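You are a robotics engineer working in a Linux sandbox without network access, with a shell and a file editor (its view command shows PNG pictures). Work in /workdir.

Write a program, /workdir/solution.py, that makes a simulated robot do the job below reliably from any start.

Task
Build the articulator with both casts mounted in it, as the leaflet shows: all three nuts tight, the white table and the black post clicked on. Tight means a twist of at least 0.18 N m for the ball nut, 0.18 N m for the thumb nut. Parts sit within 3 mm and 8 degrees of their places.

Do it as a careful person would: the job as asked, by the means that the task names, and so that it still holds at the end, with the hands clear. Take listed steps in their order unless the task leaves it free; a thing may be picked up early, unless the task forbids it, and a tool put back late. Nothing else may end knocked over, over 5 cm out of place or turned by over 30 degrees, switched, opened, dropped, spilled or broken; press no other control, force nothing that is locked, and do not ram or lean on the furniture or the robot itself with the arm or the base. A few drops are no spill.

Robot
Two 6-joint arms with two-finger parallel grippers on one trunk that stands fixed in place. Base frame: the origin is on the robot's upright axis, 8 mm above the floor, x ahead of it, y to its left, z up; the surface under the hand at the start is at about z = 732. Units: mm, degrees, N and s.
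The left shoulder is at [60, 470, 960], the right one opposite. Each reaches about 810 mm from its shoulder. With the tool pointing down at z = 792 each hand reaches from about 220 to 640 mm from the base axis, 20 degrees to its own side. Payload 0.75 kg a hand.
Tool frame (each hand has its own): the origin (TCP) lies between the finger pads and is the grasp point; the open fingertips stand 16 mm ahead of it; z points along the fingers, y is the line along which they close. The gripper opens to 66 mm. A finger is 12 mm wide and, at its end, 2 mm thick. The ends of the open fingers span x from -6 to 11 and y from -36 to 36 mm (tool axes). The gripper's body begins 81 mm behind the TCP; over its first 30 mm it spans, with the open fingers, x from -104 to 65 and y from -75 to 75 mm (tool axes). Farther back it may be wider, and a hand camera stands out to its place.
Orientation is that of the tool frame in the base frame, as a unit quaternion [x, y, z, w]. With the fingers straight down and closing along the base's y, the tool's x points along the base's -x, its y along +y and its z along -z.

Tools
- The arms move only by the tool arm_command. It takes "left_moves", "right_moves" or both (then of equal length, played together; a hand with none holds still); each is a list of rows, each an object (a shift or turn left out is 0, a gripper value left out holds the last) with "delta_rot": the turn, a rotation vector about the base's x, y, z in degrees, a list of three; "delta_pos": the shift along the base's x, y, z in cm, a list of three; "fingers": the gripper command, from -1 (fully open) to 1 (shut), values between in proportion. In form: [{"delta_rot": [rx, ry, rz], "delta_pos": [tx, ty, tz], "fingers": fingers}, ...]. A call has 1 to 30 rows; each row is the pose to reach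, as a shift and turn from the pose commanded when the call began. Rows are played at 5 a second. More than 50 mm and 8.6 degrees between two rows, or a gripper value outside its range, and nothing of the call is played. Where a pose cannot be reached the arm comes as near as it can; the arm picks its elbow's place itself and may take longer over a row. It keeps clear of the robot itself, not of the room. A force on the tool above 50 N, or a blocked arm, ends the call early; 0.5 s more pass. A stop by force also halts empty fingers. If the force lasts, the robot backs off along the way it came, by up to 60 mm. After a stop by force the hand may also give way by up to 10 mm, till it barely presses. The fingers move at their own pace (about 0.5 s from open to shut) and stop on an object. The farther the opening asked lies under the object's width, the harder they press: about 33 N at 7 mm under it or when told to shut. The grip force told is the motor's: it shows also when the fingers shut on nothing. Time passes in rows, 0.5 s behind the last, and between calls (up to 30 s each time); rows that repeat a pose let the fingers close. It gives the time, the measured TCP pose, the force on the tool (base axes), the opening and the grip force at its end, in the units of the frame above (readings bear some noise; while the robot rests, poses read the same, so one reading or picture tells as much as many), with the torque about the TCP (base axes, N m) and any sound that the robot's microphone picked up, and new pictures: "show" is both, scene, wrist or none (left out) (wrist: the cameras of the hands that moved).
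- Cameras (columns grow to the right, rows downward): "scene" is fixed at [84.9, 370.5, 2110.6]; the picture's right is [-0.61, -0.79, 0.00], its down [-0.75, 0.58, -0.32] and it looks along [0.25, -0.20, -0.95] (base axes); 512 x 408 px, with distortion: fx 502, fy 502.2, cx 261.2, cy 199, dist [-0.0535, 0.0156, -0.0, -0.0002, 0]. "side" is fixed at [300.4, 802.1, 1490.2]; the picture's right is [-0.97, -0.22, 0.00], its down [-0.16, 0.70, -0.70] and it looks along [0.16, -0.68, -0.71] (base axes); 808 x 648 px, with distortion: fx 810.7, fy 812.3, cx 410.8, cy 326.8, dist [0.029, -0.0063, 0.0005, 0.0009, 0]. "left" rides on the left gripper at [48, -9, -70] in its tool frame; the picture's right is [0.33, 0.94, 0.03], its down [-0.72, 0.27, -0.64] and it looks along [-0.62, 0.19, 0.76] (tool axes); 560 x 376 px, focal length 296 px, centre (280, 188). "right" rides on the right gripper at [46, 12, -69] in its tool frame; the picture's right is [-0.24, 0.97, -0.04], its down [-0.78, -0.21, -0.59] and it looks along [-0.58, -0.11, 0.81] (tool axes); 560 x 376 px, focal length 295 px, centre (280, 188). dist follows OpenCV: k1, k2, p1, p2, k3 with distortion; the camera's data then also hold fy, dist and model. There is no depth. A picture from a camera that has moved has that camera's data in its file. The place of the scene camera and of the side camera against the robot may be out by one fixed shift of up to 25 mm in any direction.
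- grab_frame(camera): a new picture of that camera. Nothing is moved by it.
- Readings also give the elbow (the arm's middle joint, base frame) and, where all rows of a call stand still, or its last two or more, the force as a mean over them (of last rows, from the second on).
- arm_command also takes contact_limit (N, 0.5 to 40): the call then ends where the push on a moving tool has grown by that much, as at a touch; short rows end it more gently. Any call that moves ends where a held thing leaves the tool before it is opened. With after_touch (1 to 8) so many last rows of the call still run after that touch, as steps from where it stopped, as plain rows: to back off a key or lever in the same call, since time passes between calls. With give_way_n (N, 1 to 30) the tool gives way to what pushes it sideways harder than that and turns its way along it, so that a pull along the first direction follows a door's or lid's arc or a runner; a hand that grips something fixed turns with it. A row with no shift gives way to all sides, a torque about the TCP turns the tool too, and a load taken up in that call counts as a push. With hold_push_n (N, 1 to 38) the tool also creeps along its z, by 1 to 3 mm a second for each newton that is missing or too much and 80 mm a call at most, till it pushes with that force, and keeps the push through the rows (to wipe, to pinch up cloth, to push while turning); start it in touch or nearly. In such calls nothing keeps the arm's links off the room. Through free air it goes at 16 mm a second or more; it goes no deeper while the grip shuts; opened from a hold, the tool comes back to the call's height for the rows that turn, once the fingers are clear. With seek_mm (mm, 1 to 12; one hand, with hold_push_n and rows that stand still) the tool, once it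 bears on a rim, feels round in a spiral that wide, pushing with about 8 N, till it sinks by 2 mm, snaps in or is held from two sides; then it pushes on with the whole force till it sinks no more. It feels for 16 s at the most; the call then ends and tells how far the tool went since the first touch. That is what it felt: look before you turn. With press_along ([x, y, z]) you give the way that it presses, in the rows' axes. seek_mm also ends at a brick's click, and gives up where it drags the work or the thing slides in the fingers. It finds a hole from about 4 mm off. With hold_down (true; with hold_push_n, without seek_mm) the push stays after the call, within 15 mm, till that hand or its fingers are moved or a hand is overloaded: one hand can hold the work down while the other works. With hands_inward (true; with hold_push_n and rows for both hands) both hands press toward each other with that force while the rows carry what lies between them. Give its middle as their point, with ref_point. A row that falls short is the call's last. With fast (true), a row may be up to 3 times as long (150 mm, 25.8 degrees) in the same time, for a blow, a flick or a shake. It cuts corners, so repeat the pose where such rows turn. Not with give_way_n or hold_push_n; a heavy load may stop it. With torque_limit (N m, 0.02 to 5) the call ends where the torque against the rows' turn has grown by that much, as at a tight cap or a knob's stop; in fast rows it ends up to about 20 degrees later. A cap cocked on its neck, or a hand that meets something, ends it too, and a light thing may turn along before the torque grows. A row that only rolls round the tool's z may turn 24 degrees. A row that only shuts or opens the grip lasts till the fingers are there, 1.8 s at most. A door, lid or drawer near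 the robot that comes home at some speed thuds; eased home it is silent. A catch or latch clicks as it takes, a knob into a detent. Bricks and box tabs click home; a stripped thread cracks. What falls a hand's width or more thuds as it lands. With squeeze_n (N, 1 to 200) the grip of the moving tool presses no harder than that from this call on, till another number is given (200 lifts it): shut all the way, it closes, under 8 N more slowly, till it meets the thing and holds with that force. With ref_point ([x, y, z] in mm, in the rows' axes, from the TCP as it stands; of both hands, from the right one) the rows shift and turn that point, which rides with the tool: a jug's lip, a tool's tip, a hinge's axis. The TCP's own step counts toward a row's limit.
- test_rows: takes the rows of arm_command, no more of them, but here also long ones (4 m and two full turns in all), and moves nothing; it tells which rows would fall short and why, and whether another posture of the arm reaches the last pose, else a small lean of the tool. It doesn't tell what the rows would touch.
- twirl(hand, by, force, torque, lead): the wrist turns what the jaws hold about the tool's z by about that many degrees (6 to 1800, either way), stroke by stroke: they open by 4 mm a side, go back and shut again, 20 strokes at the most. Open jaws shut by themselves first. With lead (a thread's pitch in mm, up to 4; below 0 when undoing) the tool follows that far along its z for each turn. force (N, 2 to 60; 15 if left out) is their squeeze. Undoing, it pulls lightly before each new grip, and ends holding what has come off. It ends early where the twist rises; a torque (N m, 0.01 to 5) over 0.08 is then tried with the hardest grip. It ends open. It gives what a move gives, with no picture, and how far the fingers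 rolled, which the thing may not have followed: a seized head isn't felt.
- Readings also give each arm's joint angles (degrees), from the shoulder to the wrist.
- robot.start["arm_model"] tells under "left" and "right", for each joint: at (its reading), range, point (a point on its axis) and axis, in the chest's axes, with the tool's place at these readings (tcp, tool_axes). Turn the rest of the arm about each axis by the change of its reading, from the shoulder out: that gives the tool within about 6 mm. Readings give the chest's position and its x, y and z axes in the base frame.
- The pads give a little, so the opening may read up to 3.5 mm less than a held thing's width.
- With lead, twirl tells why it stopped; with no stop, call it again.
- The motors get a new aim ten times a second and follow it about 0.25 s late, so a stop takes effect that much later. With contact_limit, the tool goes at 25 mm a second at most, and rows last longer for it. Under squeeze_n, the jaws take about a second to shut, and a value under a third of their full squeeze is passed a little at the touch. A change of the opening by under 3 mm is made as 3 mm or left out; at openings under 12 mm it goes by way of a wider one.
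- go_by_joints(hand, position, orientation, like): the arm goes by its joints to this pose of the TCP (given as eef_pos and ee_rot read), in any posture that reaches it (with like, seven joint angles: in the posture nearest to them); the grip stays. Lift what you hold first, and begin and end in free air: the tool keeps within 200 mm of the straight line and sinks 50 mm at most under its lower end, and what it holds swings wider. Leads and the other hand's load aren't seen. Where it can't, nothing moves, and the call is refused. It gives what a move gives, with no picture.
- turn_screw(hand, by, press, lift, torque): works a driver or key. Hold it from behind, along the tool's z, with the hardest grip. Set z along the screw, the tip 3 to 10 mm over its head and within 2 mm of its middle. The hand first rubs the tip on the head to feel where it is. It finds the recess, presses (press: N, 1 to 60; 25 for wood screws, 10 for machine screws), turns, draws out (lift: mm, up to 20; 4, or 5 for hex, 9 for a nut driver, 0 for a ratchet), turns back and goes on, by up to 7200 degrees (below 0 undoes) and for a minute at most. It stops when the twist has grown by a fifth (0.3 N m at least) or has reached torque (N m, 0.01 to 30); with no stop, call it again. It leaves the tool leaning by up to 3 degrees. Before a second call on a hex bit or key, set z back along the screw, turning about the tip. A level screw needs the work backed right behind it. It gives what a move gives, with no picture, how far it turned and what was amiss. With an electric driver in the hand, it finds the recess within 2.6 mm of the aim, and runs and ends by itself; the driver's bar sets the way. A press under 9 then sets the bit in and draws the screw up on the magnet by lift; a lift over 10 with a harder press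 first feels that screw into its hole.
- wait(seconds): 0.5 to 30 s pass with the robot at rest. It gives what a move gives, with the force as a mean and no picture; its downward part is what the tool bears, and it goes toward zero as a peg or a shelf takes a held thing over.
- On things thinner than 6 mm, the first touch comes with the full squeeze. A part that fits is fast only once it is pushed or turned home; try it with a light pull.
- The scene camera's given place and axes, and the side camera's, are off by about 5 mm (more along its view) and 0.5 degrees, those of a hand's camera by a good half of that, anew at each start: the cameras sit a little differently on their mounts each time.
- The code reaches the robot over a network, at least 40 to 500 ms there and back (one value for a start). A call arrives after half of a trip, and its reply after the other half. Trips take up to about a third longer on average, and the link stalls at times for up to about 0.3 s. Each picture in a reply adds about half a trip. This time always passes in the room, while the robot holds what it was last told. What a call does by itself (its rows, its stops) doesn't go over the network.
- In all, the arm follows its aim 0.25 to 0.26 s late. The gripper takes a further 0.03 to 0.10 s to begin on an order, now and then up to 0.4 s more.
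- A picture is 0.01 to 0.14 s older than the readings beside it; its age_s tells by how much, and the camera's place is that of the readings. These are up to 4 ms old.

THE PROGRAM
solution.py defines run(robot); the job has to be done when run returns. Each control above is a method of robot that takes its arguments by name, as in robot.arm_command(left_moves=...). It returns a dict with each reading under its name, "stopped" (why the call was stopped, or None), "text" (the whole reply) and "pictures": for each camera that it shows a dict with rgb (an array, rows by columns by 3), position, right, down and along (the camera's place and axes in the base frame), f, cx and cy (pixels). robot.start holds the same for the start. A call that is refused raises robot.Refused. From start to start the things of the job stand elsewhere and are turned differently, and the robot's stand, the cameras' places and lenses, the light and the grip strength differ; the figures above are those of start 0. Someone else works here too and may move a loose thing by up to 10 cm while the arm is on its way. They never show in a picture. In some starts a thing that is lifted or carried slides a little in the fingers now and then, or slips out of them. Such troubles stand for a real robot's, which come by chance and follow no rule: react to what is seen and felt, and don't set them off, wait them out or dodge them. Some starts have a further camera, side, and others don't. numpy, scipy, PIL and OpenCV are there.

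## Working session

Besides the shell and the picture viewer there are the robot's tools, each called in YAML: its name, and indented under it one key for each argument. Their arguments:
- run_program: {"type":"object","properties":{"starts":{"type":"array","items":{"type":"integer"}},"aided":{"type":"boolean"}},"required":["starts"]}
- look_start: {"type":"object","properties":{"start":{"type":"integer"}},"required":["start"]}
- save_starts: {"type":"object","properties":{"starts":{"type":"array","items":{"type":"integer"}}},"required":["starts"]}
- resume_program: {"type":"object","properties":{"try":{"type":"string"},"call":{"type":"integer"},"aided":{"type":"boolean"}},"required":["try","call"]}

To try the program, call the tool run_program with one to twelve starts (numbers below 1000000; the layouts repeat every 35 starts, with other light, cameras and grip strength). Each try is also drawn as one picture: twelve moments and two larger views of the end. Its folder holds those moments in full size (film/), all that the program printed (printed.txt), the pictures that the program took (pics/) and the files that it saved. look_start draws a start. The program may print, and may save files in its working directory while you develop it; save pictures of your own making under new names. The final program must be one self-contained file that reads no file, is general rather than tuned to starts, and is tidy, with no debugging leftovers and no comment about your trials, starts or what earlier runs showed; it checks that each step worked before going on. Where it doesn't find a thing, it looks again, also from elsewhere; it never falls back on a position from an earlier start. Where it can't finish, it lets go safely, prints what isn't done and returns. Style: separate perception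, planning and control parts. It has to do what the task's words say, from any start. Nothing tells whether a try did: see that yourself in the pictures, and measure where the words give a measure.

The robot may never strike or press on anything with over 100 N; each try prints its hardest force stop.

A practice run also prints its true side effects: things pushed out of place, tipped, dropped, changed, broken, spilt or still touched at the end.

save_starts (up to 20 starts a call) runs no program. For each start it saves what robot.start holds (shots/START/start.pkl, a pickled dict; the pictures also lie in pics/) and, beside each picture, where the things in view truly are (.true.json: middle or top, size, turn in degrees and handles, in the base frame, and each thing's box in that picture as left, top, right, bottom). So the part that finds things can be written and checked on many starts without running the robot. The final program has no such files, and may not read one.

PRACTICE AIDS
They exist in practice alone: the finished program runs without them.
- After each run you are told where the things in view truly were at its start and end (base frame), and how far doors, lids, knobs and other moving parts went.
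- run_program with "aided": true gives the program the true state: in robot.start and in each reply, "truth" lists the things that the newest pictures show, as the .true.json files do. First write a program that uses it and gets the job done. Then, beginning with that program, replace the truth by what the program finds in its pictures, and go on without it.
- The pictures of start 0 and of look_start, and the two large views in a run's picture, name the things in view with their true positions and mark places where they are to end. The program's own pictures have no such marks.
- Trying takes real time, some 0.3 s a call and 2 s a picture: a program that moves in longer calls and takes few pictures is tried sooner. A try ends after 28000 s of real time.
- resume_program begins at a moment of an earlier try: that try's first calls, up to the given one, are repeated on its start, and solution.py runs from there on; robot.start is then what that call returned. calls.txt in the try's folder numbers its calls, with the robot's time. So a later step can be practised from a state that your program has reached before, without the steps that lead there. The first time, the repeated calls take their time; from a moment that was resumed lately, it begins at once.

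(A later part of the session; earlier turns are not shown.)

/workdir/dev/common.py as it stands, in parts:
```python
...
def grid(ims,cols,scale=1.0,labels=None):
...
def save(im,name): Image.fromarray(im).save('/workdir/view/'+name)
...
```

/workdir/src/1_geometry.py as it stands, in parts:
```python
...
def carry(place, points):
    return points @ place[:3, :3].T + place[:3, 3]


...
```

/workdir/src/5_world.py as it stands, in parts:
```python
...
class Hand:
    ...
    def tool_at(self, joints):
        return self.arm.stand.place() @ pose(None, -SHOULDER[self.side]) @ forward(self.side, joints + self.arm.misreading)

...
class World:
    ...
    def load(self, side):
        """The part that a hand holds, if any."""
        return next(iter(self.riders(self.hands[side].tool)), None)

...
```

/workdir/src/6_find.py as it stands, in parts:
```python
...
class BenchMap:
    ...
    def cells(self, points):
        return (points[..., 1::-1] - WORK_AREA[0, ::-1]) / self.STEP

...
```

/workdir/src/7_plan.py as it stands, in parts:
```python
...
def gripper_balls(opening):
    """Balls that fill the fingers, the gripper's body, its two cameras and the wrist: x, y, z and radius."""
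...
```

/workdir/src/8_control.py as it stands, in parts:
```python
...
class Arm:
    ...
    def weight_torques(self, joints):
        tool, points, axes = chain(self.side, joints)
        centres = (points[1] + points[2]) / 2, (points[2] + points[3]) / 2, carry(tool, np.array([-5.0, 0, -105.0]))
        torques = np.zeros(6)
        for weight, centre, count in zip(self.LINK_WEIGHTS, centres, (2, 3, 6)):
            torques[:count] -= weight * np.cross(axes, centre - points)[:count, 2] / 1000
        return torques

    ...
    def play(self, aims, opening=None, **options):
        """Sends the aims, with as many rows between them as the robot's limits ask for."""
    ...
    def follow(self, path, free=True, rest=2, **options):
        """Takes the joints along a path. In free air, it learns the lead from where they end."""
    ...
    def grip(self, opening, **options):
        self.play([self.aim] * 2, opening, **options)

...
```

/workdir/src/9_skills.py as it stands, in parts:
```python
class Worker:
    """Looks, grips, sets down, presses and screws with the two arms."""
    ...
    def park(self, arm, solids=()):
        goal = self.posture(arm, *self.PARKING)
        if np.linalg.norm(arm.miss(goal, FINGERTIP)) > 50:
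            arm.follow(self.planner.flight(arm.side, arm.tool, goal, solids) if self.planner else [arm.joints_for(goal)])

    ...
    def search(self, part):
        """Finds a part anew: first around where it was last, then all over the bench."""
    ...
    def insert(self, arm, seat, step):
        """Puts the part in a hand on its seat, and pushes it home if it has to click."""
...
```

```bash
cd /workdir && sed 's/  */ /g' runs/038_start131/exp.txt | cut -c1-170; echo; sed 's/  */ /g' runs/038_start134/exp.txt | cut -c1-170 | sed -n '1,5p;19,40p'
```

```text
arrive 7.5 [ 52.42 41.33 46.89 1.91 91.47 -99.8 ] [-0.27 0.36 -2.66 0.28 1.71 -0.39] [-11.0, -13.4, -4.8] 
hold 8.5 [ 52.42 41.33 46.89 1.91 91.47 -99.8 ] [-0.27 0.36 -2.66 0.28 1.71 -0.39] [-11.7, -14.4, -4.8] 
hold 9.6 [ 52.42 41.33 46.89 1.91 91.47 -99.8 ] [-0.27 0.36 -2.66 0.28 1.71 -0.39] [-12.1, -15.6, -4.1] 
hold 10.5 [ 52.42 41.33 46.89 1.91 91.47 -99.8 ] [-0.27 0.36 -2.66 0.28 1.71 -0.39] [-12.0, -14.6, -4.4] 
hold 11.5 [ 52.42 41.33 46.89 1.91 91.47 -99.8 ] [-0.27 0.36 -2.66 0.28 1.71 -0.39] [-11.7, -14.5, -4.4] 
hold 12.6 [ 52.42 41.33 46.89 1.91 91.47 -99.8 ] [-0.27 0.36 -2.66 0.28 1.71 -0.39] [-10.7, -14.7, -4.5] 
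hold 13.6 [ 52.42 41.33 46.89 1.91 91.47 -99.8 ] [-0.27 0.36 -2.66 0.28 1.71 -0.39] [-11.7, -15.3, -4.8] 
hold 14.6 [ 52.42 41.33 46.89 1.91 91.47 -99.8 ] [-0.27 0.36 -2.66 0.28 1.71 -0.39] [-11.8, -14.2, -4.5] 
hold 15.5 [ 52.42 41.33 46.89 1.91 91.47 -99.8 ] [-0.27 0.36 -2.66 0.28 1.71 -0.39] [-11.0, -13.9, -4.8] 
hold 16.6 [ 52.42 41.33 46.89 1.91 91.47 -99.8 ] [-0.27 0.36 -2.66 0.28 1.71 -0.39] [-11.5, -14.6, -4.3] 
hold 17.6 [ 52.42 41.33 46.89 1.91 91.47 -99.8 ] [-0.27 0.36 -2.66 0.28 1.71 -0.39] [-12.0, -14.4, -4.0] 
hold 18.7 [ 52.42 41.33 46.89 1.91 91.47 -99.8 ] [-0.27 0.36 -2.66 0.28 1.71 -0.39] [-11.1, -14.2, -4.0] 
hold 19.7 [ 52.42 41.33 46.89 1.91 91.47 -99.8 ] [-0.27 0.36 -2.66 0.28 1.71 -0.39] [-11.5, -13.9, -4.1] 
hold 20.7 [ 52.42 41.33 46.89 1.91 91.47 -99.8 ] [-0.27 0.36 -2.66 0.28 1.71 -0.39] [-11.6, -14.0, -3.9] 
hold 21.8 [ 52.41 41.33 46.88 1.91 91.46 -99.8 ] [-0.26 0.36 -2.65 0.28 1.72 -0.39] [-12.4, -14.3, -4.7] 
wait 23.2 [ 52.41 41.33 46.88 1.91 91.46 -99.8 ] [-0.26 0.36 -2.65 0.28 1.72 -0.39] [-11.9, -14.3, -4.9] 
wait 24.6 [ 52.41 41.33 46.88 1.91 91.46 -99.8 ] [-0.26 0.36 -2.65 0.28 1.72 -0.39] [-11.4, -13.5, -3.7] 
wait 26.0 [ 52.41 41.33 46.88 1.91 91.46 -99.8 ] [-0.26 0.36 -2.65 0.28 1.72 -0.39] [-11.7, -14.0, -4.6] 
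wait 27.4 [ 52.41 41.33 46.88 1.91 91.46 -99.8 ] [-0.26 0.36 -2.65 0.28 1.72 -0.39] [-11.1, -14.0, -4.2] 
torque 29.7 [ 52.37 42.01 45.4 1.99 92.39 -100.5 ] [-0.22 -0.32 -1.17 0.2 0.79 0.31] [-6.4, -7.6, -1.0] 
back 31.1 [ 52.36 42.01 44.81 1.99 93.11 -100.2 ] [-0.24 -1.31 -1.06 0.07 0.46 0.37] [-7.4, -9.2, -5.6] 
torque 33.3 [ 52.32 41.99 44.5 2.01 93. -100. ] [-0.2 -1.3 -0.74 0.05 0.56 0.17] [5.2, 5.6, 3.1] 
back 34.8 [ 52.31 42.01 46.09 1.9 92.28 -99.9 ] [-0.2 -1.32 -1.21 0.16 0.96 -0.1 ] [7.3, 9.6, 2.5] 
torque 38.2 [ 52.28 42.01 46.08 1.89 92.57 -100.3 ] [-0.17 -1.32 -1.2 0.17 0.66 0.3 ] [-3.9, -4.6, -3.8] 
back 39.6 [ 52.31 42.02 45.77 1.9 92.06 -100.1 ] [ 0.12 -1.32 -2.06 0.31 1.48 0.32] [10.3, 13.5, 3.6] 
contact 40.9 [ 52.31 42.02 46. 1.9 91.69 -100.1 ] [ 0. -1.22 -0.38 0.04 0. 0. ] [7.9, 9.6, 4.0] stopped in row 2 (right hand): the force on the tool changed
back 42.4 [ 52.3 41.99 45.88 2.1 92.58 -99.7 ] [-0.2 -1.3 -2.36 0.13 1.19 -0.28] [-3.1, -2.8, -5.9] 
contact 43.6 [ 52.31 42.01 46.02 2.3 91.92 -99.7 ] [ 0. -1.22 -0.38 0.05 0. 0. ] [7.8, 10.3, 3.7] stopped in row 2 (right hand): the force on the tool changed
back 45.0 [ 52.19 42. 45.01 2.19 92.72 -100.2 ] [-0.09 -1.3 -1.71 -0.29 1.16 -0.02] [-4.4, -6.2, -5.0] 
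contact 46.5 [ 52.21 42. 44.77 2.1 92.57 -100.2 ] [ 0. -1.22 -0.38 0.05 -0. 0. ] [7.2, 9.0, 3.9] stopped in row 3 (right hand): the force on the tool changed
back 48.0 [ 52.23 41.97 45.3 1.61 93.01 -100.2 ] [ 0.21 -1.28 -0.82 0.25 0.94 0.47] [0.5, 0.0, -1.4] 
still contact 50.0 [ 52.23 41.97 45.3 1.61 93.01 -100.2 ] [ 0.21 -1.28 -0.82 0.25 0.94 0.47] [0.5, 0.4, -1.5] 
still contact 52.0 [ 52.23 42. 45.24 1.61 93.04 -100.2 ] [ 0.21 -1.31 -0.76 0.25 0.91 0.47] [1.1, -0.1, -2.6] 

arrive 7.7 [ 52.43 41.84 45.8 1.61 92.48 -100. ] [-0.28 -0.15 -1.58 0.58 0.34 -0.19] [-11.1, -12.8, -3.3] 
hold 8.5 [ 52.43 41.84 45.8 1.61 92.48 -100. ] [-0.28 -0.15 -1.58 0.58 0.34 -0.19] [-10.3, -14.6, -2.8] 
hold 9.3 [ 52.43 41.84 45.8 1.61 92.48 -100. ] [-0.28 -0.15 -1.58 0.58 0.34 -0.19] [-10.9, -13.7, -3.0] 
hold 10.2 [ 52.43 41.84 45.8 1.61 92.48 -100. ] [-0.28 -0.15 -1.58 0.58 0.34 -0.19] [-10.7, -14.0, -4.0] 
hold 11.0 [ 52.43 41.84 45.8 1.61 92.48 -100. ] [-0.28 -0.15 -1.58 0.58 0.34 -0.19] [-11.2, -13.8, -2.5] 
wait 24.4 [ 52.43 41.83 45.8 1.61 92.48 -100. ] [-0.28 -0.14 -1.57 0.58 0.34 -0.19] [-11.7, -13.2, -4.2] 
torque 27.6 [ 52.2 41.93 45.57 2. 91.91 -100.2 ] [-0.05 -0.24 -1.34 0.19 0.91 0.01] [5.2, 4.4, 4.0] 
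back 28.9 [ 52.48 42. 45.3 1.69 92.4 -99.9 ] [-0.04 -0.27 -1.27 0.42 0.83 0.09] [-12.1, -15.8, -5.4] 
torque 30.9 [ 52.46 41.97 45.41 1.82 92.22 -99.9 ] [-0.03 -0.24 -1.38 0.28 1. 0.09] [0.8, 0.2, 2.9] 
back 32.2 [ 52.24 41.98 45.39 2.02 92.2 -100.1 ] [-0.14 -0.25 -1.44 0.27 1.18 0.08] [0.3, -0.3, 2.3] 
torque 34.3 [ 52.23 42.11 45.2 2.01 92.29 -100.1 ] [-0.13 -0.39 -1.24 0.27 1.09 0.08] [5.0, 6.1, 4.5] 
back 35.5 [ 52.35 42.09 45.06 1.82 92.96 -100. ] [ 0.05 -2.6 -1.21 0.29 0.61 -0.02] [3.2, 3.9, -2.9] 
contact 36.6 [ 52.32 42.02 45.09 1.81 92.97 -100. ] [ 0. -1.22 -0.38 0.04 0. 0. ] [7.3, 9.7, 4.0] stopped in row 2 (right hand): the force on the tool changed
back 37.8 [ 52.32 42.11 44.78 1.91 93.17 -100. ] [-0.21 -1.51 -0.94 0.37 0.15 -0.02] [-8.3, -10.4, -5.8] 
contact 38.9 [ 52.23 42.1 44.78 2.21 93.18 -100.1 ] [ 0. -1.22 -0.38 0.05 0. 0. ] [-6.8, -8.6, -2.8] stopped in row 2 (right hand): the force on the tool changed
back 40.1 [ 52.23 41.99 45.41 2.11 92.31 -100.1 ] [ 0.16 -2.52 -0.49 -0.17 0.75 0.08] [13.8, 17.9, 3.2] 
contact 41.2 [ 52.23 41.99 46.51 2.01 91.22 -100.1 ] [ 0. -1.22 -0.38 0.04 0. 0. ] [9.7, 12.3, 2.4] stopped in row 2 (right hand): the force on the tool changed
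back 42.5 [ 52.29 42.02 46.21 2. 92.09 -100. ] [ 0.11 -1.42 -2.34 0.11 1.55 -0.02] [-2.5, -2.9, -5.8] 
still contact 44.3 [ 52.29 42.02 46.21 2. 92.09 -100. ] [ 0.11 -1.42 -2.34 0.11 1.55 -0.02] [-1.2, -2.4, -5.0] 
still contact 46.2 [ 52.29 42.02 46.21 2. 92.09 -100. ] [ 0.11 -1.42 -2.34 0.11 1.55 -0.02] [-1.0, -1.8, -6.2] 
```

```bash
cd /workdir && cat > solution.py <<'E'
import sys; sys.path.insert(0,'/workdir/dev')
from sol import *
np.set_printoptions(precision=2,suppress=True,linewidth=200)
def run(robot):
    w=Worker(robot); a=w.arms['right']
    out=open('exp.txt','w')
    def p(t): print(t,*a.aim.round(3),*a.joints.round(3),file=out,flush=True)
    w.park(w.arms['left'])
    for q3,q2 in ((90,18),(60,34),(45,42),(35,47)):
        q=np.array([52.3,q2,q3,2,180-q2-q3,-100.])
        a.follow([q],free=False); p(0)
        A=q-a.SAG*a.weight_torques(q)
        for i in range(16): a.play([A+[0,0,0,0,0,i%2]]*2); p(1)
        for i in range(8): a.play([A+[0,0,0,0,0,0.01*(i%2)]]*2); p(2)
        for i in range(8): a.play([A+[0,0,0,0,0,i%2]]*8); p(3)
        for i in range(8): a.play([A+[0,0,0,0,0,i%2+0.05*k] for k in range(8)]); p(4)
        for i in range(8): a.grip(30+10*(i%2)); p(5)
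E
```

```text
(no output)
```

run_program:
  starts: [131]
  aided: true

```text
start 131: the program ran to its end; ended at 330 s after 197 calls; force stops 0; side effects: none; picture: runs/039_start131/film.png
truly, at the start (base frame, mm): articulator frame middle [478.0, -26.0, 799.0], turned 6.0 degrees; column middle [316.0, 230.0, 791.0], turned -62.0 degrees; column middle [291.0, 14.0, 781.0], turned -102.0 degrees; cross bar middle [577.0, 195.0, 769.0], turned -96.0 degrees; black mounting plate middle [375.0, -360.0, 756.0], turned -66.0 degrees; yellow mounted cast middle [526.0, -183.0, 767.0], turned -62.0 degrees; wax bite middle [392.0, -180.0, 768.0], turned -79.0 degrees; blue mounted cast middle [303.0, -52.0, 770.0], turned 173.0 degrees; red mounting plate middle [244.0, -313.0, 762.0], turned 112.0 degrees; upper arm middle [472.0, 201.0, 774.0], turned 93.0 degrees; incisal pin middle [353.0, 161.0, 814.0], turned 9.0 degrees; ball nut middle [324.0, 56.0, 761.0], turned -168.0 degrees; ball nut middle [337.0, 386.0, 761.0], turned -82.0 degrees; pin table middle [506.0, 92.0, 755.0], turned 129.0 degrees; thumb nut middle [298.0, -142.0, 755.0], turned -67.0 degrees; prop post middle [253.0, 45.0, 755.0], turned 100.0 degrees
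truly, at the end (base frame, mm): articulator frame middle [478.0, -26.0, 799.0], turned 6.0 degrees; column middle [316.0, 230.0, 791.0], turned -62.0 degrees; column middle [291.0, 14.0, 781.0], turned -102.0 degrees; cross bar middle [577.0, 195.0, 769.0], turned -96.0 degrees; black mounting plate middle [375.0, -360.0, 756.0], turned -66.0 degrees; yellow mounted cast middle [526.0, -183.0, 767.0], turned -62.0 degrees; wax bite middle [392.0, -180.0, 768.0], turned -79.0 degrees; blue mounted cast middle [303.0, -52.0, 770.0], turned 173.0 degrees; red mounting plate middle [244.0, -313.0, 762.0], turned 112.0 degrees; upper arm middle [472.0, 201.0, 774.0], turned 93.0 degrees; incisal pin middle [353.0, 161.0, 814.0], turned 9.0 degrees; ball nut middle [324.0, 56.0, 761.0], turned -168.0 degrees; ball nut middle [337.0, 386.0, 761.0], turned -82.0 degrees; pin table middle [506.0, 92.0, 755.0], turned 129.0 degrees; thumb nut middle [298.0, -142.0, 755.0], turned -67.0 degrees; prop post middle [253.0, 45.0, 755.0], turned 100.0 degrees
```

```bash
cd /workdir && python - <<'E'
import numpy as np,glob
np.set_printoptions(precision=2,suppress=True,linewidth=200)
D=np.loadtxt(sorted(glob.glob('runs/0*_start131'))[-1]+'/exp.txt').reshape(4,-1,13)
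for B in D:
    print('q3',B[0,9])
    for t in range(1,6):
        r=B[B[:,0]==t]; e=r[:,7:]-r[:,1:7]; print(t,'q3-aim',e[:,2],'sd',e.std(0))
print((D[2][:17,7:]-D[2][:17,1:7]))
E
```

```text
q3 90.521
1 q3-aim [0.87 0.89 0.89 0.89 0.88 0.88 0.88 0.89 0.88 0.89 0.89 0.89 0.89 0.88 0.88 0.86] sd [0.06 0.01 0.01 0.06 0.1  0.31]
2 q3-aim [0.87 0.87 0.87 0.87 0.87 0.87 0.87 0.87] sd [0.   0.   0.   0.   0.   0.04]
3 q3-aim [0.87 0.87 0.87 0.85 0.87 0.86 0.86 0.87] sd [0.01 0.01 0.01 0.07 0.03 0.28]
4 q3-aim [0.84 0.85 0.86 0.8  0.79 0.68 0.66 0.67] sd [0.04 0.01 0.08 0.07 0.11 0.22]
5 q3-aim [0.66 0.67 0.67 0.66 0.67 0.67 0.68 0.68] sd [0.01 0.   0.01 0.06 0.01 0.  ]
q3 59.956
1 q3-aim [0.71 0.71 0.68 0.71 0.71 0.83 0.83 0.86 0.85 0.85 0.85 0.86 0.86 0.85 0.87 0.79] sd [0.01 0.01 0.07 0.   0.13 0.24]
2 q3-aim [0.83 0.83 0.8  0.8  0.8  0.87 0.88 0.88] sd [0.   0.01 0.03 0.   0.02 0.01]
3 q3-aim [0.88 0.88 0.89 0.68 0.79 0.78 0.79 0.8 ] sd [0.01 0.02 0.07 0.   0.16 0.18]
4 q3-aim [0.76 0.89 0.86 0.89 0.89 0.77 0.79 0.79] sd [0.03 0.01 0.06 0.07 0.13 0.17]
5 q3-aim [0.79 0.79 0.79 0.79 0.79 0.79 0.79 0.79] sd [0. 0. 0. 0. 0. 0.]
q3 46.684
1 q3-aim [1.91 1.89 1.89 1.89 1.56 1.35 1.47 1.49 1.47 1.31 1.31 1.3  1.3  1.08 1.08 0.88] sd [0.02 0.03 0.31 0.1  0.15 0.28]
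2 q3-aim [1.19 1.19 1.19 1.19 1.19 1.17 1.17 1.26] sd [0.01 0.   0.03 0.04 0.12 0.01]
3 q3-aim [1.56 1.56 1.57 1.57 1.48 1.47 1.22 1.2 ] sd [0.02 0.01 0.15 0.06 0.24 0.3 ]
4 q3-aim [1.17 1.16 1.16 1.17 1.66 1.11 1.09 0.88] sd [0.02 0.01 0.21 0.06 0.19 0.07]
5 q3-aim [0.9  1.07 1.05 1.05 1.21 1.4  1.39 1.66] sd [0.01 0.01 0.23 0.04 0.44 0.  ]
q3 37.091
1 q3-aim [2.11 2.11 1.79 0.86 1.4  1.39 1.39 1.36 1.38 1.37 1.49 1.49 1.76 2.21 2.48 2.29] sd [0.01 0.08 0.43 0.06 0.32 0.3 ]
2 q3-aim [2.29 2.29 2.29 2.29 2.29 2.29 2.29 2.29] sd [0.   0.   0.   0.   0.   0.01]
3 q3-aim [2.29 2.29 2.29 2.29 2.29 2.29 2.29 2.21] sd [0.   0.   0.02 0.   0.01 0.35]
4 q3-aim [2.4  2.3  2.39 2.4  1.41 2.16 1.98 2.48] sd [0.02 0.01 0.33 0.03 0.23 0.07]
5 q3-aim [2.48 2.48 2.48 2.48 2.48 2.48 2.48 2.48] sd [0. 0. 0. 0. 0. 0.]
[[ 0.17 -0.38  2.46 -0.18 -1.3   0.09]
 [ 0.04  0.52  1.91 -0.03 -0.97 -0.1 ]
 [ 0.04  0.53  1.89 -0.03 -1.   -0.2 ]
 [ 0.04  0.53  1.89 -0.03 -1.    0.3 ]
 [ 0.04  0.53  1.89 -0.03 -1.   -0.3 ]
 [ 0.05  0.51  1.56 -0.03 -1.02  0.3 ]
 [ 0.03  0.5   1.35 -0.13 -0.62 -0.3 ]
 [ 0.04  0.51  1.47 -0.13 -1.11  0.3 ]
 [ 0.04  0.51  1.49 -0.23 -1.08 -0.4 ]
 [ 0.03  0.51  1.47 -0.13 -1.01  0.2 ]
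 [ 0.04  0.52  1.31 -0.23 -0.97 -0.3 ]
 [ 0.02  0.52  1.31 -0.24 -0.97  0.5 ]
 [ 0.03  0.53  1.3  -0.23 -0.99 -0.1 ]
 [ 0.11  0.53  1.3  -0.34 -0.99  0.2 ]
 [ 0.08  0.51  1.08 -0.25 -0.69 -0.3 ]
 [ 0.07  0.51  1.08 -0.16 -0.99  0.2 ]
 [ 0.09  0.62  0.88 -0.25 -0.6  -0.2 ]]
```

```bash
cd /workdir && cat > dev/ins.py <<'E'
import re,glob,sys,numpy as np,collections
R=[]
for d in sorted(sum([glob.glob(f'/workdir/runs/{p}*') for p in sys.argv[1:]],[])):
    try: A={int(r[0]):r for r in np.loadtxt(d+'/aims.txt')}
    except Exception: continue
    cur=None
    for l in open(d+'/log.txt'):
        m=re.search(r'DUMP == (.*) t ',l)
        if m: step=m.group(1); cur=None
        w=l.split()
        if len(w)<2: continue
        if w[1]=='insert': cur=dict(d=d[-12:],step=step,wig=0,no=0,q=None,lean=0,n0=int(w[0])); R.append(cur)
        elif w[1] in('recover','let_go'): cur=None
        elif cur and w[1]=='wiggle': cur['wig']+=1
        elif cur and w[1]=='lower': cur['no']+=w[2]=='False'; cur['q']=A[int(w[0])][9:15]; cur['lean']=int(re.search(r'lean (\S+)',l).group(1)); cur['n']=int(w[0])-cur['n0']
R=[r for r in R if r['q'] is not None]
for lo,hi in ((0,40),(40,47),(47,55),(55,65),(65,80),(80,180)):
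    S=[r for r in R if lo<=r['q'][2]<hi]
    if S: print(lo,hi,'n',len(S),'wiggled',sum(r['wig']>0 for r in S),'retried',sum(r['no']>0 for r in S),'calls',np.median([r['n'] for r in S]))
for r in R:
    if r['no']: print(r['d'],r['step'],r['wig'],r['no'],r['q'].round(),r['lean'])
print(collections.Counter(r['step'] for r in R if r['wig']))
print(collections.Counter(r['step'] for r in R if r['q'][2]<52))
E
python dev/ins.py 034 035 037
```

```text
0 40 n 4 wiggled 1 retried 1 calls 11.0
40 47 n 19 wiggled 2 retried 1 calls 10.0
47 55 n 35 wiggled 9 retried 4 calls 9.0
55 65 n 40 wiggled 2 retried 1 calls 8.5
65 80 n 44 wiggled 6 retried 2 calls 8.0
80 180 n 71 wiggled 11 retried 11 calls 8.0
/034_start74 cross bar 2 2 [-54.  26.  97.   4.  53. -61.] 6
/034_start75 black plate 1 1 [-58.  52.  72. -19.  20.  26.] 39
/034_start79 white table 1 1 [-69.  64.  41.  13.  54. 154.] -22
/034_start88 white table 1 1 [-49.  58.  50.  -9.  69.  56.] 9
035_start118 cross bar 2 1 [-54.  30.  93.  29.  55. 108.] -23
035_start118 yellow cast 2 2 [  59.   57.   48.   -4.   55. -120.] -17
/035_start67 cross bar 1 1 [-63.  32.  88.   8.  57. -61.] 3
/035_start91 white table 2 2 [-59.  60.  49.   0.  54.   3.] 16
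/035_start92 black post 3 2 [-56.  18.  99.   3.  59. -89.] 2
/035_start92 black post 6 5 [ -51.   16.  103.   -8.   54. -111.] -9
/035_start92 black post 3 2 [-55.  18.  98.   1.  61.  94.] 0
/035_start92 black post 3 2 [-55.  19.  98.   1.  62. 123.] 0
037_start111 cross bar 1 1 [-47.  28.  95.  -3.  57. -50.] 0
037_start128 cross bar 2 1 [-53.  46.  57.  -3.  76. -71.] -3
037_start130 cross bar 1 1 [  22.   24.  113.   71.   30. -110.] 42
037_start130 upper arm 6 6 [42. 28. 81. -4. 63. 62.] 8
037_start130 upper arm 2 1 [  39.   33.   78.    5.   67. -125.] 2
037_start131 upper arm 2 1 [-54.  46.  53.  -1.  75.  23.] 9
037_start132 upper arm 4 4 [-47.  63.  35. -45.  65.  71.] 48
037_start134 column 1 1 [ -66.   39.   82.  -17.   53. -105.] -16
Counter({'white table': 7, 'cross bar': 6, 'upper arm': 6, 'black plate': 5, 'black post': 4, 'yellow cast': 2, 'column': 1})
Counter({'white table': 10, 'black plate': 7, 'yellow cast': 6, 'wax bite': 6, 'upper arm': 5, 'cross bar': 4, 'blue cast': 3, 'red plate': 3, 'black post': 1, 'column': 1})
```

```bash
cd /workdir && W=150 ./lg 7_start129 120 260 "settle" | head -70; cat src/6_find.py | sed -n '/^class BenchMap/,$p'
```

```text
 120 DUMP == cross bar t 390.6 real 667
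 120 search
 125 suspects (533.2 176.7 6) (542.2 86.7 14) (431.2 5.7 135)
 129 found 0.93 bel (535.3 144.2 756) y-84 t3.3 | d (-0.3 1.8 -1) y96 t0
 130 look frame 0.39 bel (300.9 -10.5 781.5) y90 t0 | d (-0.9 1.5 2.5) y90 t0
 130 look column 0.12 bel (244.2 41.9 780.1) y105 t0.4 | d (-0.2 1.1 1.9) y-32 t0 inframe (52.3 54.5 15.1) loc (52.7 55 15.1)
 130 pick left cross bar lean -6 tilt 12 q [ -30. 62. 44. -5. 81. -119.]
 131 look cross bar 0.35 bel (535.9 141.5 756.1) y-85 t3.5 | d (-0.9 4.5 -1.1) y96 t0
 132 look cross bar 0.40 bel (535.8 141.5 755.8) y-85 t3.2 | d (-0.8 4.5 -0.8) y96 t0
 134 TROUBLE the fingers did not close on the cross bar
 134 recover
 139 DUMP == cross bar t 467.8 real 732
 140 look frame 0.41 bel (300.9 -10.5 781.5) y90 t0 | d (-0.9 1.5 2.5) y90 t0
 140 look column 0.13 bel (244.2 41.8 780.1) y105 t0.4 | d (-0.2 1.2 1.9) y-32 t0 inframe (52.3 54.5 15.1) loc (52.7 55.1 15.2)
 140 pick left cross bar lean 13 tilt -12 q [-28. 60. 49. -12. 76. 66.]
 141 look cross bar 0.26 bel (525.1 144.9 755.8) y-83 t3.4 | d (-1.1 0.1 -0.8) y97 t0
 142 look cross bar 0.27 bel (524.7 145.1 755.5) y-83 t3.4 | d (-0.7 -0.1 -0.5) y97 t0
 147 TROUBLE the fingers did not close on the cross bar
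 147 recover
 152 DUMP == cross bar t 496.2 real 760
 152 search
 157 suspects (504.5 95.2 6) (354.5 248.2 6) (474.5 200.2 24)
 161 found 0 bel (524.7 145.1 755.5) y-83 t3.4 | d (-8.7 -1.1 -0.5) y101 t0
 166 found 0 bel (524.7 145.1 755.5) y-83 t3.4 | d (-8.7 -1.1 -0.5) y101 t0
 170 found 0 bel (524.7 145.1 755.5) y-83 t3.4 | d (-8.7 -1.1 -0.5) y101 t0
 170 tour
 192 suspects (722 -516 6) (752 -381 14) (266 543 14)
 197 ASTRAY right [-1. 2.3 0.6 -1.5 0.1 2.2] [-0.2 -0.3 -0.3 -0. 0.2 0.2] [-12. 48. 57. 24. 53. 124.]
 197 found 0 bel (524.7 145.1 755.5) y-83 t3.4 | d (-8.7 -1.1 -0.5) y101 t0
 198 ASTRAY right [ 1.2 -1.9 -0.7 0.5 -0.3 -1.8] [0. 0. 0. 0. 0. 0.] [ 0. 56. 51. 14. 52. 146.]
 202 found 0.17 bel (758 -427.4 744.4) y113 t72.1 | d (-242 571.4 10.6) y101 t0
 205 look frame 0.37 bel (301 -10.5 781.4) y90 t0 | d (-1 1.5 2.6) y90 t0
 205 look column 0.12 bel (244.2 41.8 780.1) y105 t0.4 | d (-0.2 1.2 1.9) y-32 t0 inframe (52.3 54.5 15.1) loc (52.7 55.1 15.2)
 205 TROUBLE no hand can bring the cross bar to its place
 205 recover
 211 END 2 real 1009
class BenchMap:
    """Where the bench is bare, and what stands on it or near it besides the parts."""

    STEP = 2.5
    ROBOT = [block(212, 900, 700, 855, -25), *[drum(95, 855, 1010, x, y, 12) for x, y, _ in SHOULDER.values()]]

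    def __init__(self, finder, shots):
        self.world = finder.world
        self.spots = level_grid(WORK_AREA, self.STEP)
        bare = np.uint8(finder.tint_map(shots, ("bench", "shade"), self.spots) > 0.02)
        racks = np.uint8(finder.tint_map(shots, ("teal",), self.spots + 10 * UP) > 0.02)
        paper = finder.tint_map(shots, ("white", "steel", "floor"), self.spots)
        perched = [part for part in self.world.parts if part.kind in RACKED]
        standing = self.footprints({part: part.place() for part in self.world.parts if part not in perched})
        covered = self.footprints({part: part.place() for part in perched})
        racks = cv2.morphologyEx(racks & ~cv2.dilate(standing, disc(3)), cv2.MORPH_OPEN, disc(1))
        racks = cv2.morphologyEx(racks | covered, cv2.MORPH_CLOSE, disc(3))
        known = cv2.dilate(standing | racks, disc(4))
        leaflets = self.find_leaflet(bare | known, np.where(known, -0.5, paper))
        self.solids = self.ROBOT + leaflets
        self.bare = cv2.morphologyEx(bare | cv2.dilate(standing, disc(2)), cv2.MORPH_CLOSE, disc(4)) & ~racks
        self.ground = cv2.erode(cv2.morphologyEx(self.bare | racks, cv2.MORPH_CLOSE, disc(20)), disc(2))
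        tall = (1 - cv2.morphologyEx(self.bare | racks, cv2.MORPH_CLOSE, disc(6))) * (self.spots[..., 0] > 520)
        for leaflet in leaflets:
            tall &= ~cv2.dilate(self.draw([leaflet.corners]), disc(4))
        tall = np.minimum(15 * tall + 2 * self.STEP * cv2.distanceTransform(tall, cv2.DIST_L2, 3), 160)
        self.heights = np.maximum(np.float32(RACK_HEIGHT * racks), tall)
        self.broad_heights = cv2.dilate(self.heights, disc(7))

    def find_leaflet(self, bare, paper):
        """The wedge under the leaflet, which leans back from a long straight edge of paper on the bench."""
        foot = self.spots[2:-2][(paper[4:] > 0.05) & (bare[:-4] > 0)]
        foot = foot[(np.abs(foot[:, 0] - 620) < 140) & (np.abs(foot[:, 1]) < 380)]
        bins = np.arange(300.0, 900.0, 2.0)
        votes = [(counts.max(), yaw, bins[counts.argmax()] + 1) for yaw in np.arange(-30, 30, 0.5)
                 for counts in [np.convolve(np.histogram(foot @ rot_z(yaw)[:, 0], bins)[0], np.ones(3), "same")]]
        count, yaw, distance = max(votes)
        if count < 40:
            return []
        points = self.spots @ rot_z(yaw)
        strip = np.abs(points[..., 0] - distance - 9) < 6
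        order = np.argsort(points[strip][:, 1])
        along, total = points[strip][order, 1], np.cumsum(1 - 2.0 * bare[strip][order] * (paper[strip][order] < 0.05))
        middle = np.searchsorted(along, np.median([y for x, y, _ in foot @ rot_z(yaw) if abs(x - distance) < 4]))
        ends = along[total[:middle + 1].argmin()], along[middle + total[middle:].argmax()]
        corners = [(distance + back, y, z) for y in ends for back, z in ((0, 0), (150, 0), (150, 275))]
        return [Solid(carry(self.world.bench.place() @ pose(rot_z(yaw)), np.array(corners)))]

    def cells(self, points):
        return (points[..., 1::-1] - WORK_AREA[0, ::-1]) / self.STEP

    def read(self, layer, points):
        column, row = np.moveaxis(np.clip(np.rint(self.cells(points)), 0, np.array(layer.shape[::-1]) - 1).astype(int), -1, 0)
        return layer[row, column]

    def draw(self, bodies):
        mask = np.zeros(self.spots.shape[:2], np.uint8)
        for corners in bodies:
            cv2.fillConvexPoly(mask, cv2.convexHull(np.int32(8 * self.cells(corners))), 1, shift=3)
        return mask

    def outline_in(self, view, back):
        """The pixels of a view that show the bench or what lies on it. `back` is the base's place in the camera's axes."""
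        square = np.array([(x, y, 0.0) for x in (300, 500) for y in (-100, 100)])
        seen = carry(back @ self.world.bench.place(), square)
        pixels = view.focal * seen[:, :2] / seen[:, 2:] + view.centre
        mask = cv2.warpPerspective(self.ground, cv2.findHomography(self.cells(square), pixels)[0], tuple(view.size))
        return mask & ~view.silhouette(self, back)

    def footprints(self, layout):
        return self.draw(carry(self.world.sized(place), solid.corners)
                         for part, place in layout.items() for solid in part.shape.solids)

    def room(self, layout):
        """For each spot, how far the bare bench reaches around it."""
        free = cv2.copyMakeBorder((self.bare & ~self.footprints(layout))[1:-1, 1:-1], 1, 1, 1, 1, cv2.BORDER_CONSTANT)
        return self.STEP * cv2.distanceTransform(free, cv2.DIST_L2, 5)
```

View /workdir/runs/037_start129/film.png

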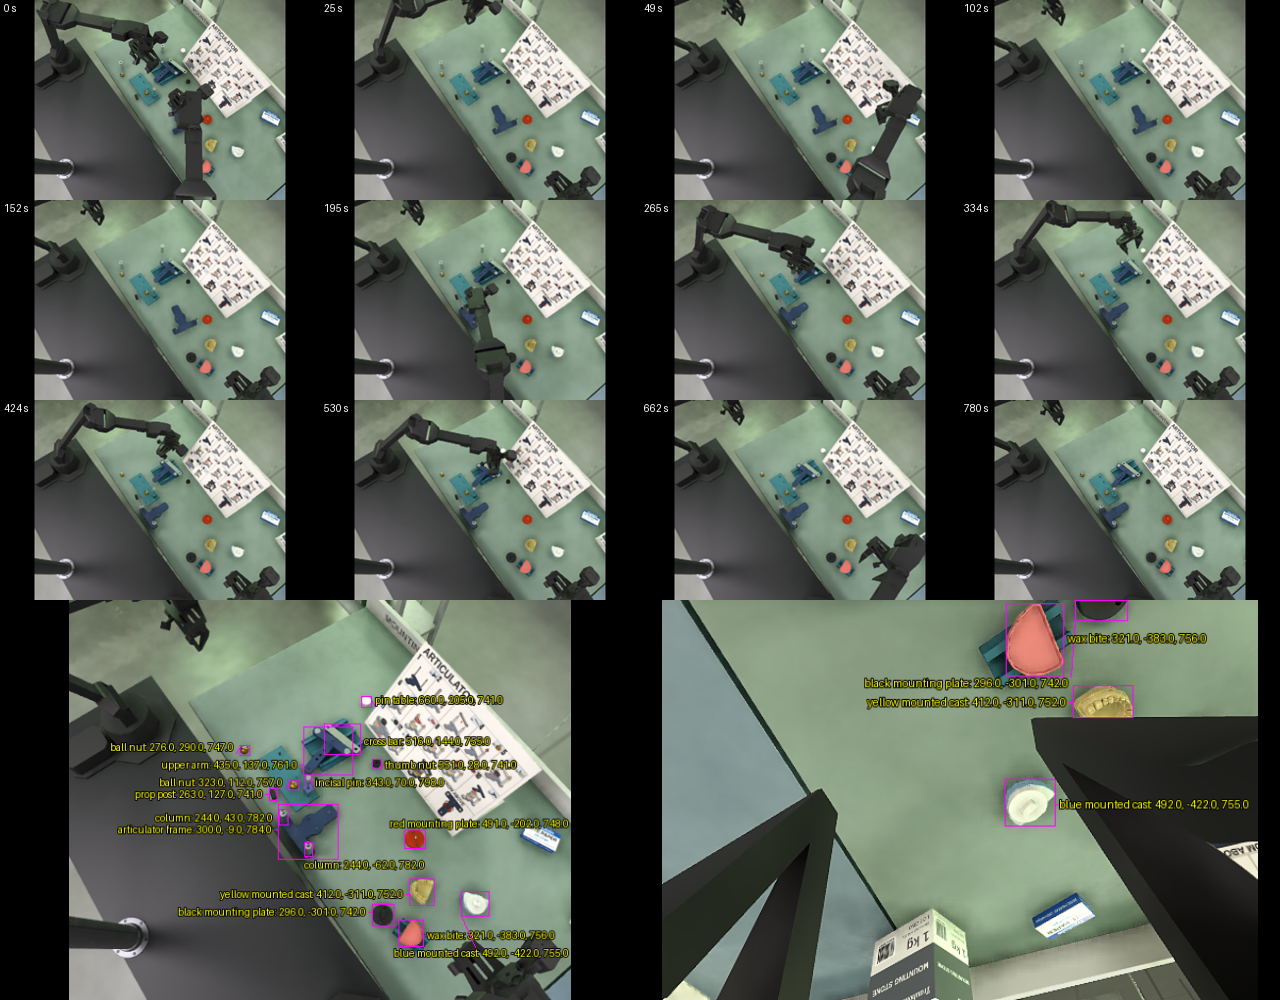

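```bash
cd /workdir/dev && grep -n "WORK_AREA =" ../src/*.py && cat > /tmp/m.py <<'E'
import sys; sys.path.insert(0,'/workdir/dev')
from hx import *
from common import grid,save
ims=[]
for fn,q in (('037_start129/s152.pkl',[-12,48,57,24,53,124]),('036_start2/s27.pkl',[-10,41,66,26,52,124]),('037_start133/s27.pkl',None),('037_start128/s122.pkl',None)):
    d=fn.split('/')[0]
    j=pickle.load(open(sorted(glob.glob(f'/workdir/runs/{d}/s[0-9]*.pkl'))[0],'rb')) if glob.glob(f'/workdir/runs/{d}/s[0-9]*.pkl') else None
    if j is None: continue
    B=j.worker.planner.bench
    im=np.dstack([np.clip(B.heights*1.5,0,255),80*B.bare,80*B.ground]).astype(np.uint8).copy()
    if q:
        T=j.world.hands['right'].tool_at(np.array(q,float)); b=gripper_balls(66); P=carry(T,b[:,:3]); print(T.round(1),(P[:,2]-b[:,3]).min()-j.world.bench_height)
        for p,r in zip(P,b[:,3]): cv2.circle(im,tuple(np.int32(B.cells(p))),int(r/2.5),(255,255,255))
    ims.append(im[::-1,::-1])
save(grid(ims,2,1.3),'a.png')
E
rm -f ../view/a.png; OPENBLAS_NUM_THREADS=1 python /tmp/m.py
```

```text
../src/6_find.py:3:WORK_AREA = np.array([[170.0, -600.0], [790.0, 570.0]])
[[   0.7    0.5    0.5  693.6]
 [   0.5   -0.8    0.3 -548.4]
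 [   0.6    0.    -0.8  872.2]
 [   0.     0.     0.     1. ]] 123.18665592677053
```

View /workdir/view/a.png

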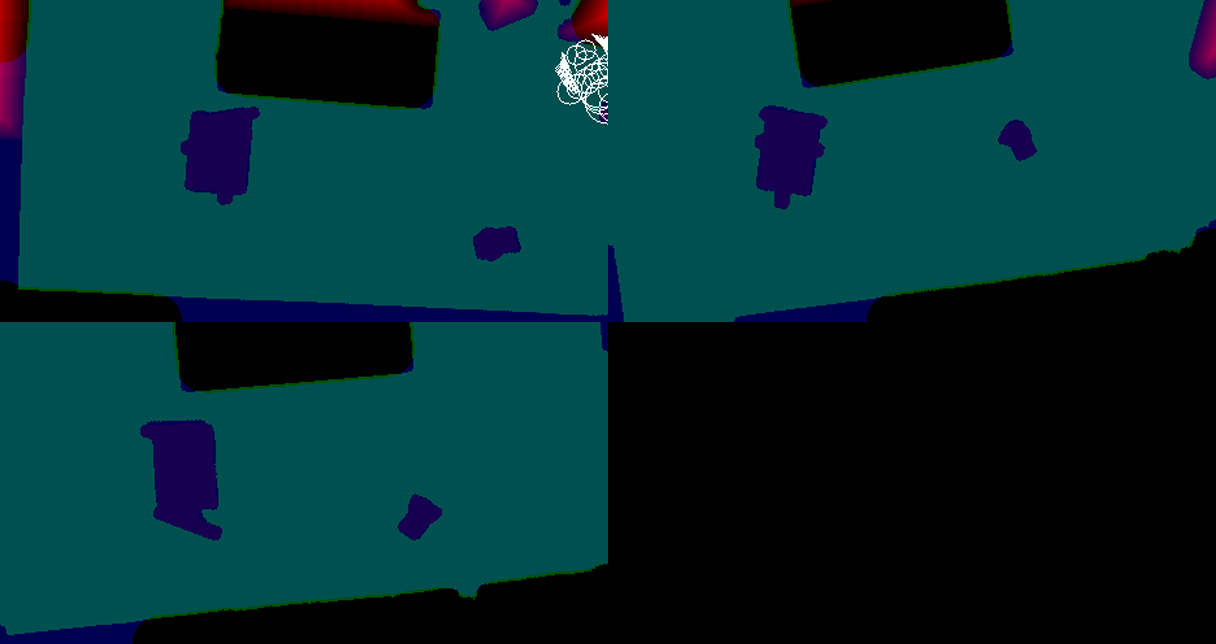

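```bash
cd /workdir && W=150 ./lg 7_start133 352 460 "settle\|look frame" | head -48;  W=150 ./lg 7_start128 586 700 "settle\|look frame\|look blue" | head -36; cat dev/vw.py dev/tv.py
```

```text
 352 DUMP == ball nut t 1041.4 real 1499
 352 search
 356 suspects (414.1 -3.4 6) (381.1 53.6 110)
 360 found 1.04 bel (408.1 -1.1 749.5) y-111 t123.5 | d (1.9 -0.9 -0.5) y-164 t120
 360 pick left ball nut lean 0 tilt 5 q [-51. 60. 48. -6. 68. 135.]
 361 look ball nut 0.56 bel (408.1 -1.2 749.3) y-111 t124 | d (1.9 -0.8 -0.3) y-164 t120
 362 look ball nut 0.54 bel (408.2 -1.2 748.8) y-111 t124.6 | d (1.8 -0.8 0.2) y-164 t120
 366 shut 24.5 F(-1.8 2.9 -0.4) T01 w23.5 tip(412.9 -1.6 745.2)
 367 burden 0 
 367 look ball nut 0.27 bel (407.7 -0.7 777.7) y-108 t124.7 | d (2.3 -1.3 0.3) y-164 t119
 367 put_down
 370 look ball nut 0.26 bel (527 416.7 787.2) y180 t90.2 | d (2 -0.7 -0.2) y-165 t84
 371 look ball nut 0.34 bel (527.9 417.3 758.3) y-180 t90.1 | d (2.1 -0.3 -0.3) y-165 t84
 373 lower True (1.3 0.9 0.8) lean 34 tilt -7 F(-9.9 2.8 8) T0.17 w23.5 tip(529.4 416.7 747.3)
 373 let_go
 376 look ball nut -0.27 bel (527.5 417.5 752.2) y-180 t90 | d (-8.5 17.5 -3.2) y142 t121
 376 search
 380 suspects (510.5 435.1 6)
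 385 found 0.97 bel (517.3 435.8 748.7) y-176 t124.9 | d (1.7 -0.8 0.3) y142 t121
 385 pick left ball nut lean 0 tilt 0 q [ -4. 38. 93. -2. 49. -31.]
 387 look ball nut 0.60 bel (517.3 435.8 748.7) y-177 t125.3 | d (1.7 -0.8 0.3) y142 t121
 388 look ball nut 0.58 bel (517.2 435.8 748.8) y-178 t125.6 | d (1.8 -0.8 0.2) y142 t121
 390 shut 24.5 F(-11 2.4 2.5) T0.04 w23.4 tip(512.1 433.4 748.4)
 391 burden 0.9 
 391 look ball nut 0.31 bel (516.5 436.1 776.9) y-178 t125.4 | d (2.5 -0.1 -0.9) y141 t120
 391 put_down
 393 look ball nut 0.29 bel (515.5 364.8 787.4) y180 t89.8 | d (2.5 0.2 -0.4) y174 t84
 394 look ball nut 0.31 bel (517.8 363.6 759.6) y-179 t90.1 | d (2.2 -0.6 0.4) y174 t84
 397 lower True (2 -1 0.8) lean 35 tilt 1 F(-6.9 2.6 4.9) T0.16 w23.4 tip(519.3 357.4 749.1)
 397 let_go
 400 look ball nut 0.39 bel (517.9 373.6 752.2) y-174 t90 | d (3.1 -3.6 -3.2) y-154 t121
 400 pick left ball nut lean 49 tilt 0 q [ 8. 46. 95. -63. 60. 133.]
 402 look ball nut 03 bel (517.9 373.6 752.2) y-174 t90 | d (3.1 -3.6 -3.2) y-154 t121
 402 search
 407 suspects (520.2 364.2 6)
 411 found 1.01 bel (519.1 370.7 748.5) y-161 t125.2 | d (1.9 -0.7 0.5) y-154 t121
 411 TROUBLE the ball nut has been moved
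 411 recover
 416 DUMP == ball nut t 1306.1 real 1731
 416 search
 421 suspects (520 363.7 6)
 425 found 0.98 bel (519.2 370.6 748.6) y-159 t125.8 | d (1.8 -0.6 0.4) y-154 t121
 425 pick left ball nut lean -0 tilt 0 q [ -12. 40. 89. -2. 51. -103.]
 427 look ball nut 0.65 bel (519.2 370.5 748.5) y-160 t126.2 | d (1.8 -0.5 0.5) y-154 t121
 428 look ball nut 0.67 bel (519.2 370.5 748.6) y-160 t126.6 | d (1.8 -0.5 0.4) y-154 t121
 432 shut 24.5 F(1.4 0.2 -0.6) T04 w23.4 tip(520 364 748.6)
 433 burden 0.9 
 433 look ball nut 0.31 bel (519.8 370.7 776.6) y-159 t126.5 | d (2.2 0.3 -0.6) y-154 t120
 586 DUMP == red plate t 1716.8 real 2233
 586 search
 591 suspects (592.7 -187.2 6) (544.7 -175.2 68)
 596 found 1.13 bel (592.6 -185.1 761.9) y-147 t142.9 | d (2.4 0.1 0.1) y-133 t143
 598 pick right red plate lean 45 tilt 7 q [ 43. 66. 44. -49. 75. 118.]
 600 look red plate 0.42 bel (592.6 -185.1 761.7) y-148 t143.2 | d (2.4 0.1 0.3) y-133 t143
 601 look red plate 0.39 bel (592.7 -185.2 761.6) y-148 t143.4 | d (2.3 0.2 0.4) y-133 t143
 603 TROUBLE the fingers did not close on the red plate
 603 recover
 608 DUMP == red plate t 1809.5 real 2301
 608 search
 612 suspects (583.1 -191.1 6)
 614 ASTRAY right [ 0.1 -0.8 -0.1 -0.5 0.1 0.2] [-0.1 0.1 -0.3 0.2 0.1 -0.2] [ 34. 46. 60. -15. 67. -110.]
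 616 ASTRAY right [ 0.3 -0.9 3.5 -0.9 -3. -0.4] [0. 0. 0. 0. 0. 0.] [ 21. 55. 41. 14. 79. 111.]
 617 found 1.32 bel (588.1 -191.6 761.6) y51 t143 | d (1.9 0.6 0.4) y-132 t143
 619 pick right red plate lean 38 tilt -4 q [ 16. 64. 46. 39. 74. -107.]
 621 look red plate 0.47 bel (588.1 -191.5 761.8) y51 t143 | d (1.9 0.5 0.2) y-132 t143
 622 look red plate 0.43 bel (588.1 -191.4 761.8) y51 t143 | d (1.9 0.4 0.2) y-132 t143
 624 TROUBLE the fingers did not close on the red plate
 624 recover
 629 DUMP == red plate t 1899.8 real 2369
 632 pick right red plate lean 38 tilt -4 q [ 16. 65. 44. 39. 75. -108.]
 635 look red plate 0.43 bel (577 -184.7 761.7) y40 t143.1 | d (2 -0.3 0.3) y-110 t143
 636 look red plate 0.46 bel (577.1 -184.8 761.8) y40 t143 | d (1.9 -0.2 0.2) y-110 t143
 641 !! stopped in row 1 (right hand): the force on the tool passed its limit at 50 N (the readings are from after the stop); the commanded pose is no
 641 shut 47 F(-5.1 -1.4 3.6) T09 w43.2 tip(573.5 -180.3 775.3)
 642 burden 3.3 
 642 look red plate -0.29 bel (577.7 -186.1 780.6) y39 t144.3 | d (-3.7 3.1 -18.6) y-99 t143
 642 put_down
 644 look red plate -0.32 bel (510.2 -328.9 807.8) y179 t89.8 | d (63.8 145.9 -45.8) y-99 t143
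 645 look red plate -0.31 bel (507.8 -328.7 778.3) y179 t89.8 | d (66.2 145.7 -16.3) y-99 t143
 649 ASTRAY right [ 0.2 -0.3 -0.4 -1.1 0.5 0.7] [ 0.2 -0.6 -0.8 -1.7 0.8 1.9] [ -3. 36. 106. 62. 50. 84.]
 651 lower True (0.7 -0.2 0.8) lean -40 tilt -21 F(-4.2 -0.7 4.8) T0.17 w43.2 tip(502.9 -341.7 773.5)
 651 let_go
 654 look red plate -0.34 bel (507.5 -327.5 776.3) y180 t90 | d (66.5 144.5 -14.3) y-99 t143
 654 search
from tf import *
from mfit import overlay
ims=[];lab=[]
for a in sys.argv[1:]:
    if 'start' in a: r=sorted(glob.glob(f'/workdir/runs/*{a}'))[-1]; continue
    n,i=(a+':*').split(':')[:2]
    W,raw,idx,T=pickle.load(open(sorted(glob.glob(f'{r}/w{int(n):04d}_{i}.pkl'))[-1],'rb')); sh=Shot(raw[0],View(raw[1]),*raw[2:]); p=W.kit[idx]; e=W.watch(sh,p); h=W.recall(sh)
    c=Contour(sh.view,p.shape,W.belief.relation(h.camera,p)[0],W.scale,W.screens(h,p)); N=int(common.os.environ.get('N',360))
    if not len(c.pixels): continue
    g,cl=c.measure(1.2); ag=cl/(1+(g/.8)**2)**2; lo,hi=c.pixels.min(0),c.pixels.max(0); k=N/((hi-lo).max()+16); o=N/2-k*(lo+hi)/2
    im=cv2.warpAffine((255*(raw[1]['rgb']/255.)**.7).astype(np.uint8),np.array([[k,0,o[0]],[0,k,o[1]]]),(N,N),flags=cv2.INTER_CUBIC)
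    for u,q in zip((c.pixels*k+o).round().astype(int),ag): im[u[1]:u[1]+2,u[0]:u[0]+2]=(0,255,0) if q>.45 else (255,0,255)
    ims.append(im); lab.append(f'{n} {e:.2f}')
save(grid(ims,min(4,len(ims)),1,lab),'a.png')
from dv import *
ims=[];lab=[];N=330
for a in sys.argv[1:]:
    W,i,near=pickle.load(open(f'/tmp/tb_{a.replace("/","_")}.pkl','rb')); p=W.kit[i]
    for raw in near[:2]:
        sh=mk(raw); e=W.watch(sh,p); h=W.recall(sh); pl=W.belief.relation(h.camera,p)[0]; c=Contour(sh.view,p.shape,pl,W.scale,W.screens(h,p))
        if not len(c.pixels): continue
        g,cl=c.measure(1.2); ag=cl/(1+(g/.8)**2)**2; lo,hi=c.pixels.min(0),c.pixels.max(0); k=N/((hi-lo).max()+16); o=N/2-k*(lo+hi)/2
        im=cv2.warpAffine((255*(raw[1]['rgb']/255.)**.7).astype(np.uint8),np.array([[k,0,o[0]],[0,k,o[1]]]),(N,N),flags=cv2.INTER_CUBIC)
        for u,q in zip((c.pixels*k+o).round().astype(int),ag): im[u[1]:u[1]+2,u[0]:u[0]+2]=(0,255,0) if q>.45 else (255,0,255)
        ims.append(im); lab.append(f'{a} {e:.2f} q{np.average(ag,weights=c.weights):.2f} l{W.likeness(sh,p,pl):.2f}')
save(grid(ims,4,1,lab),'a.png')
```

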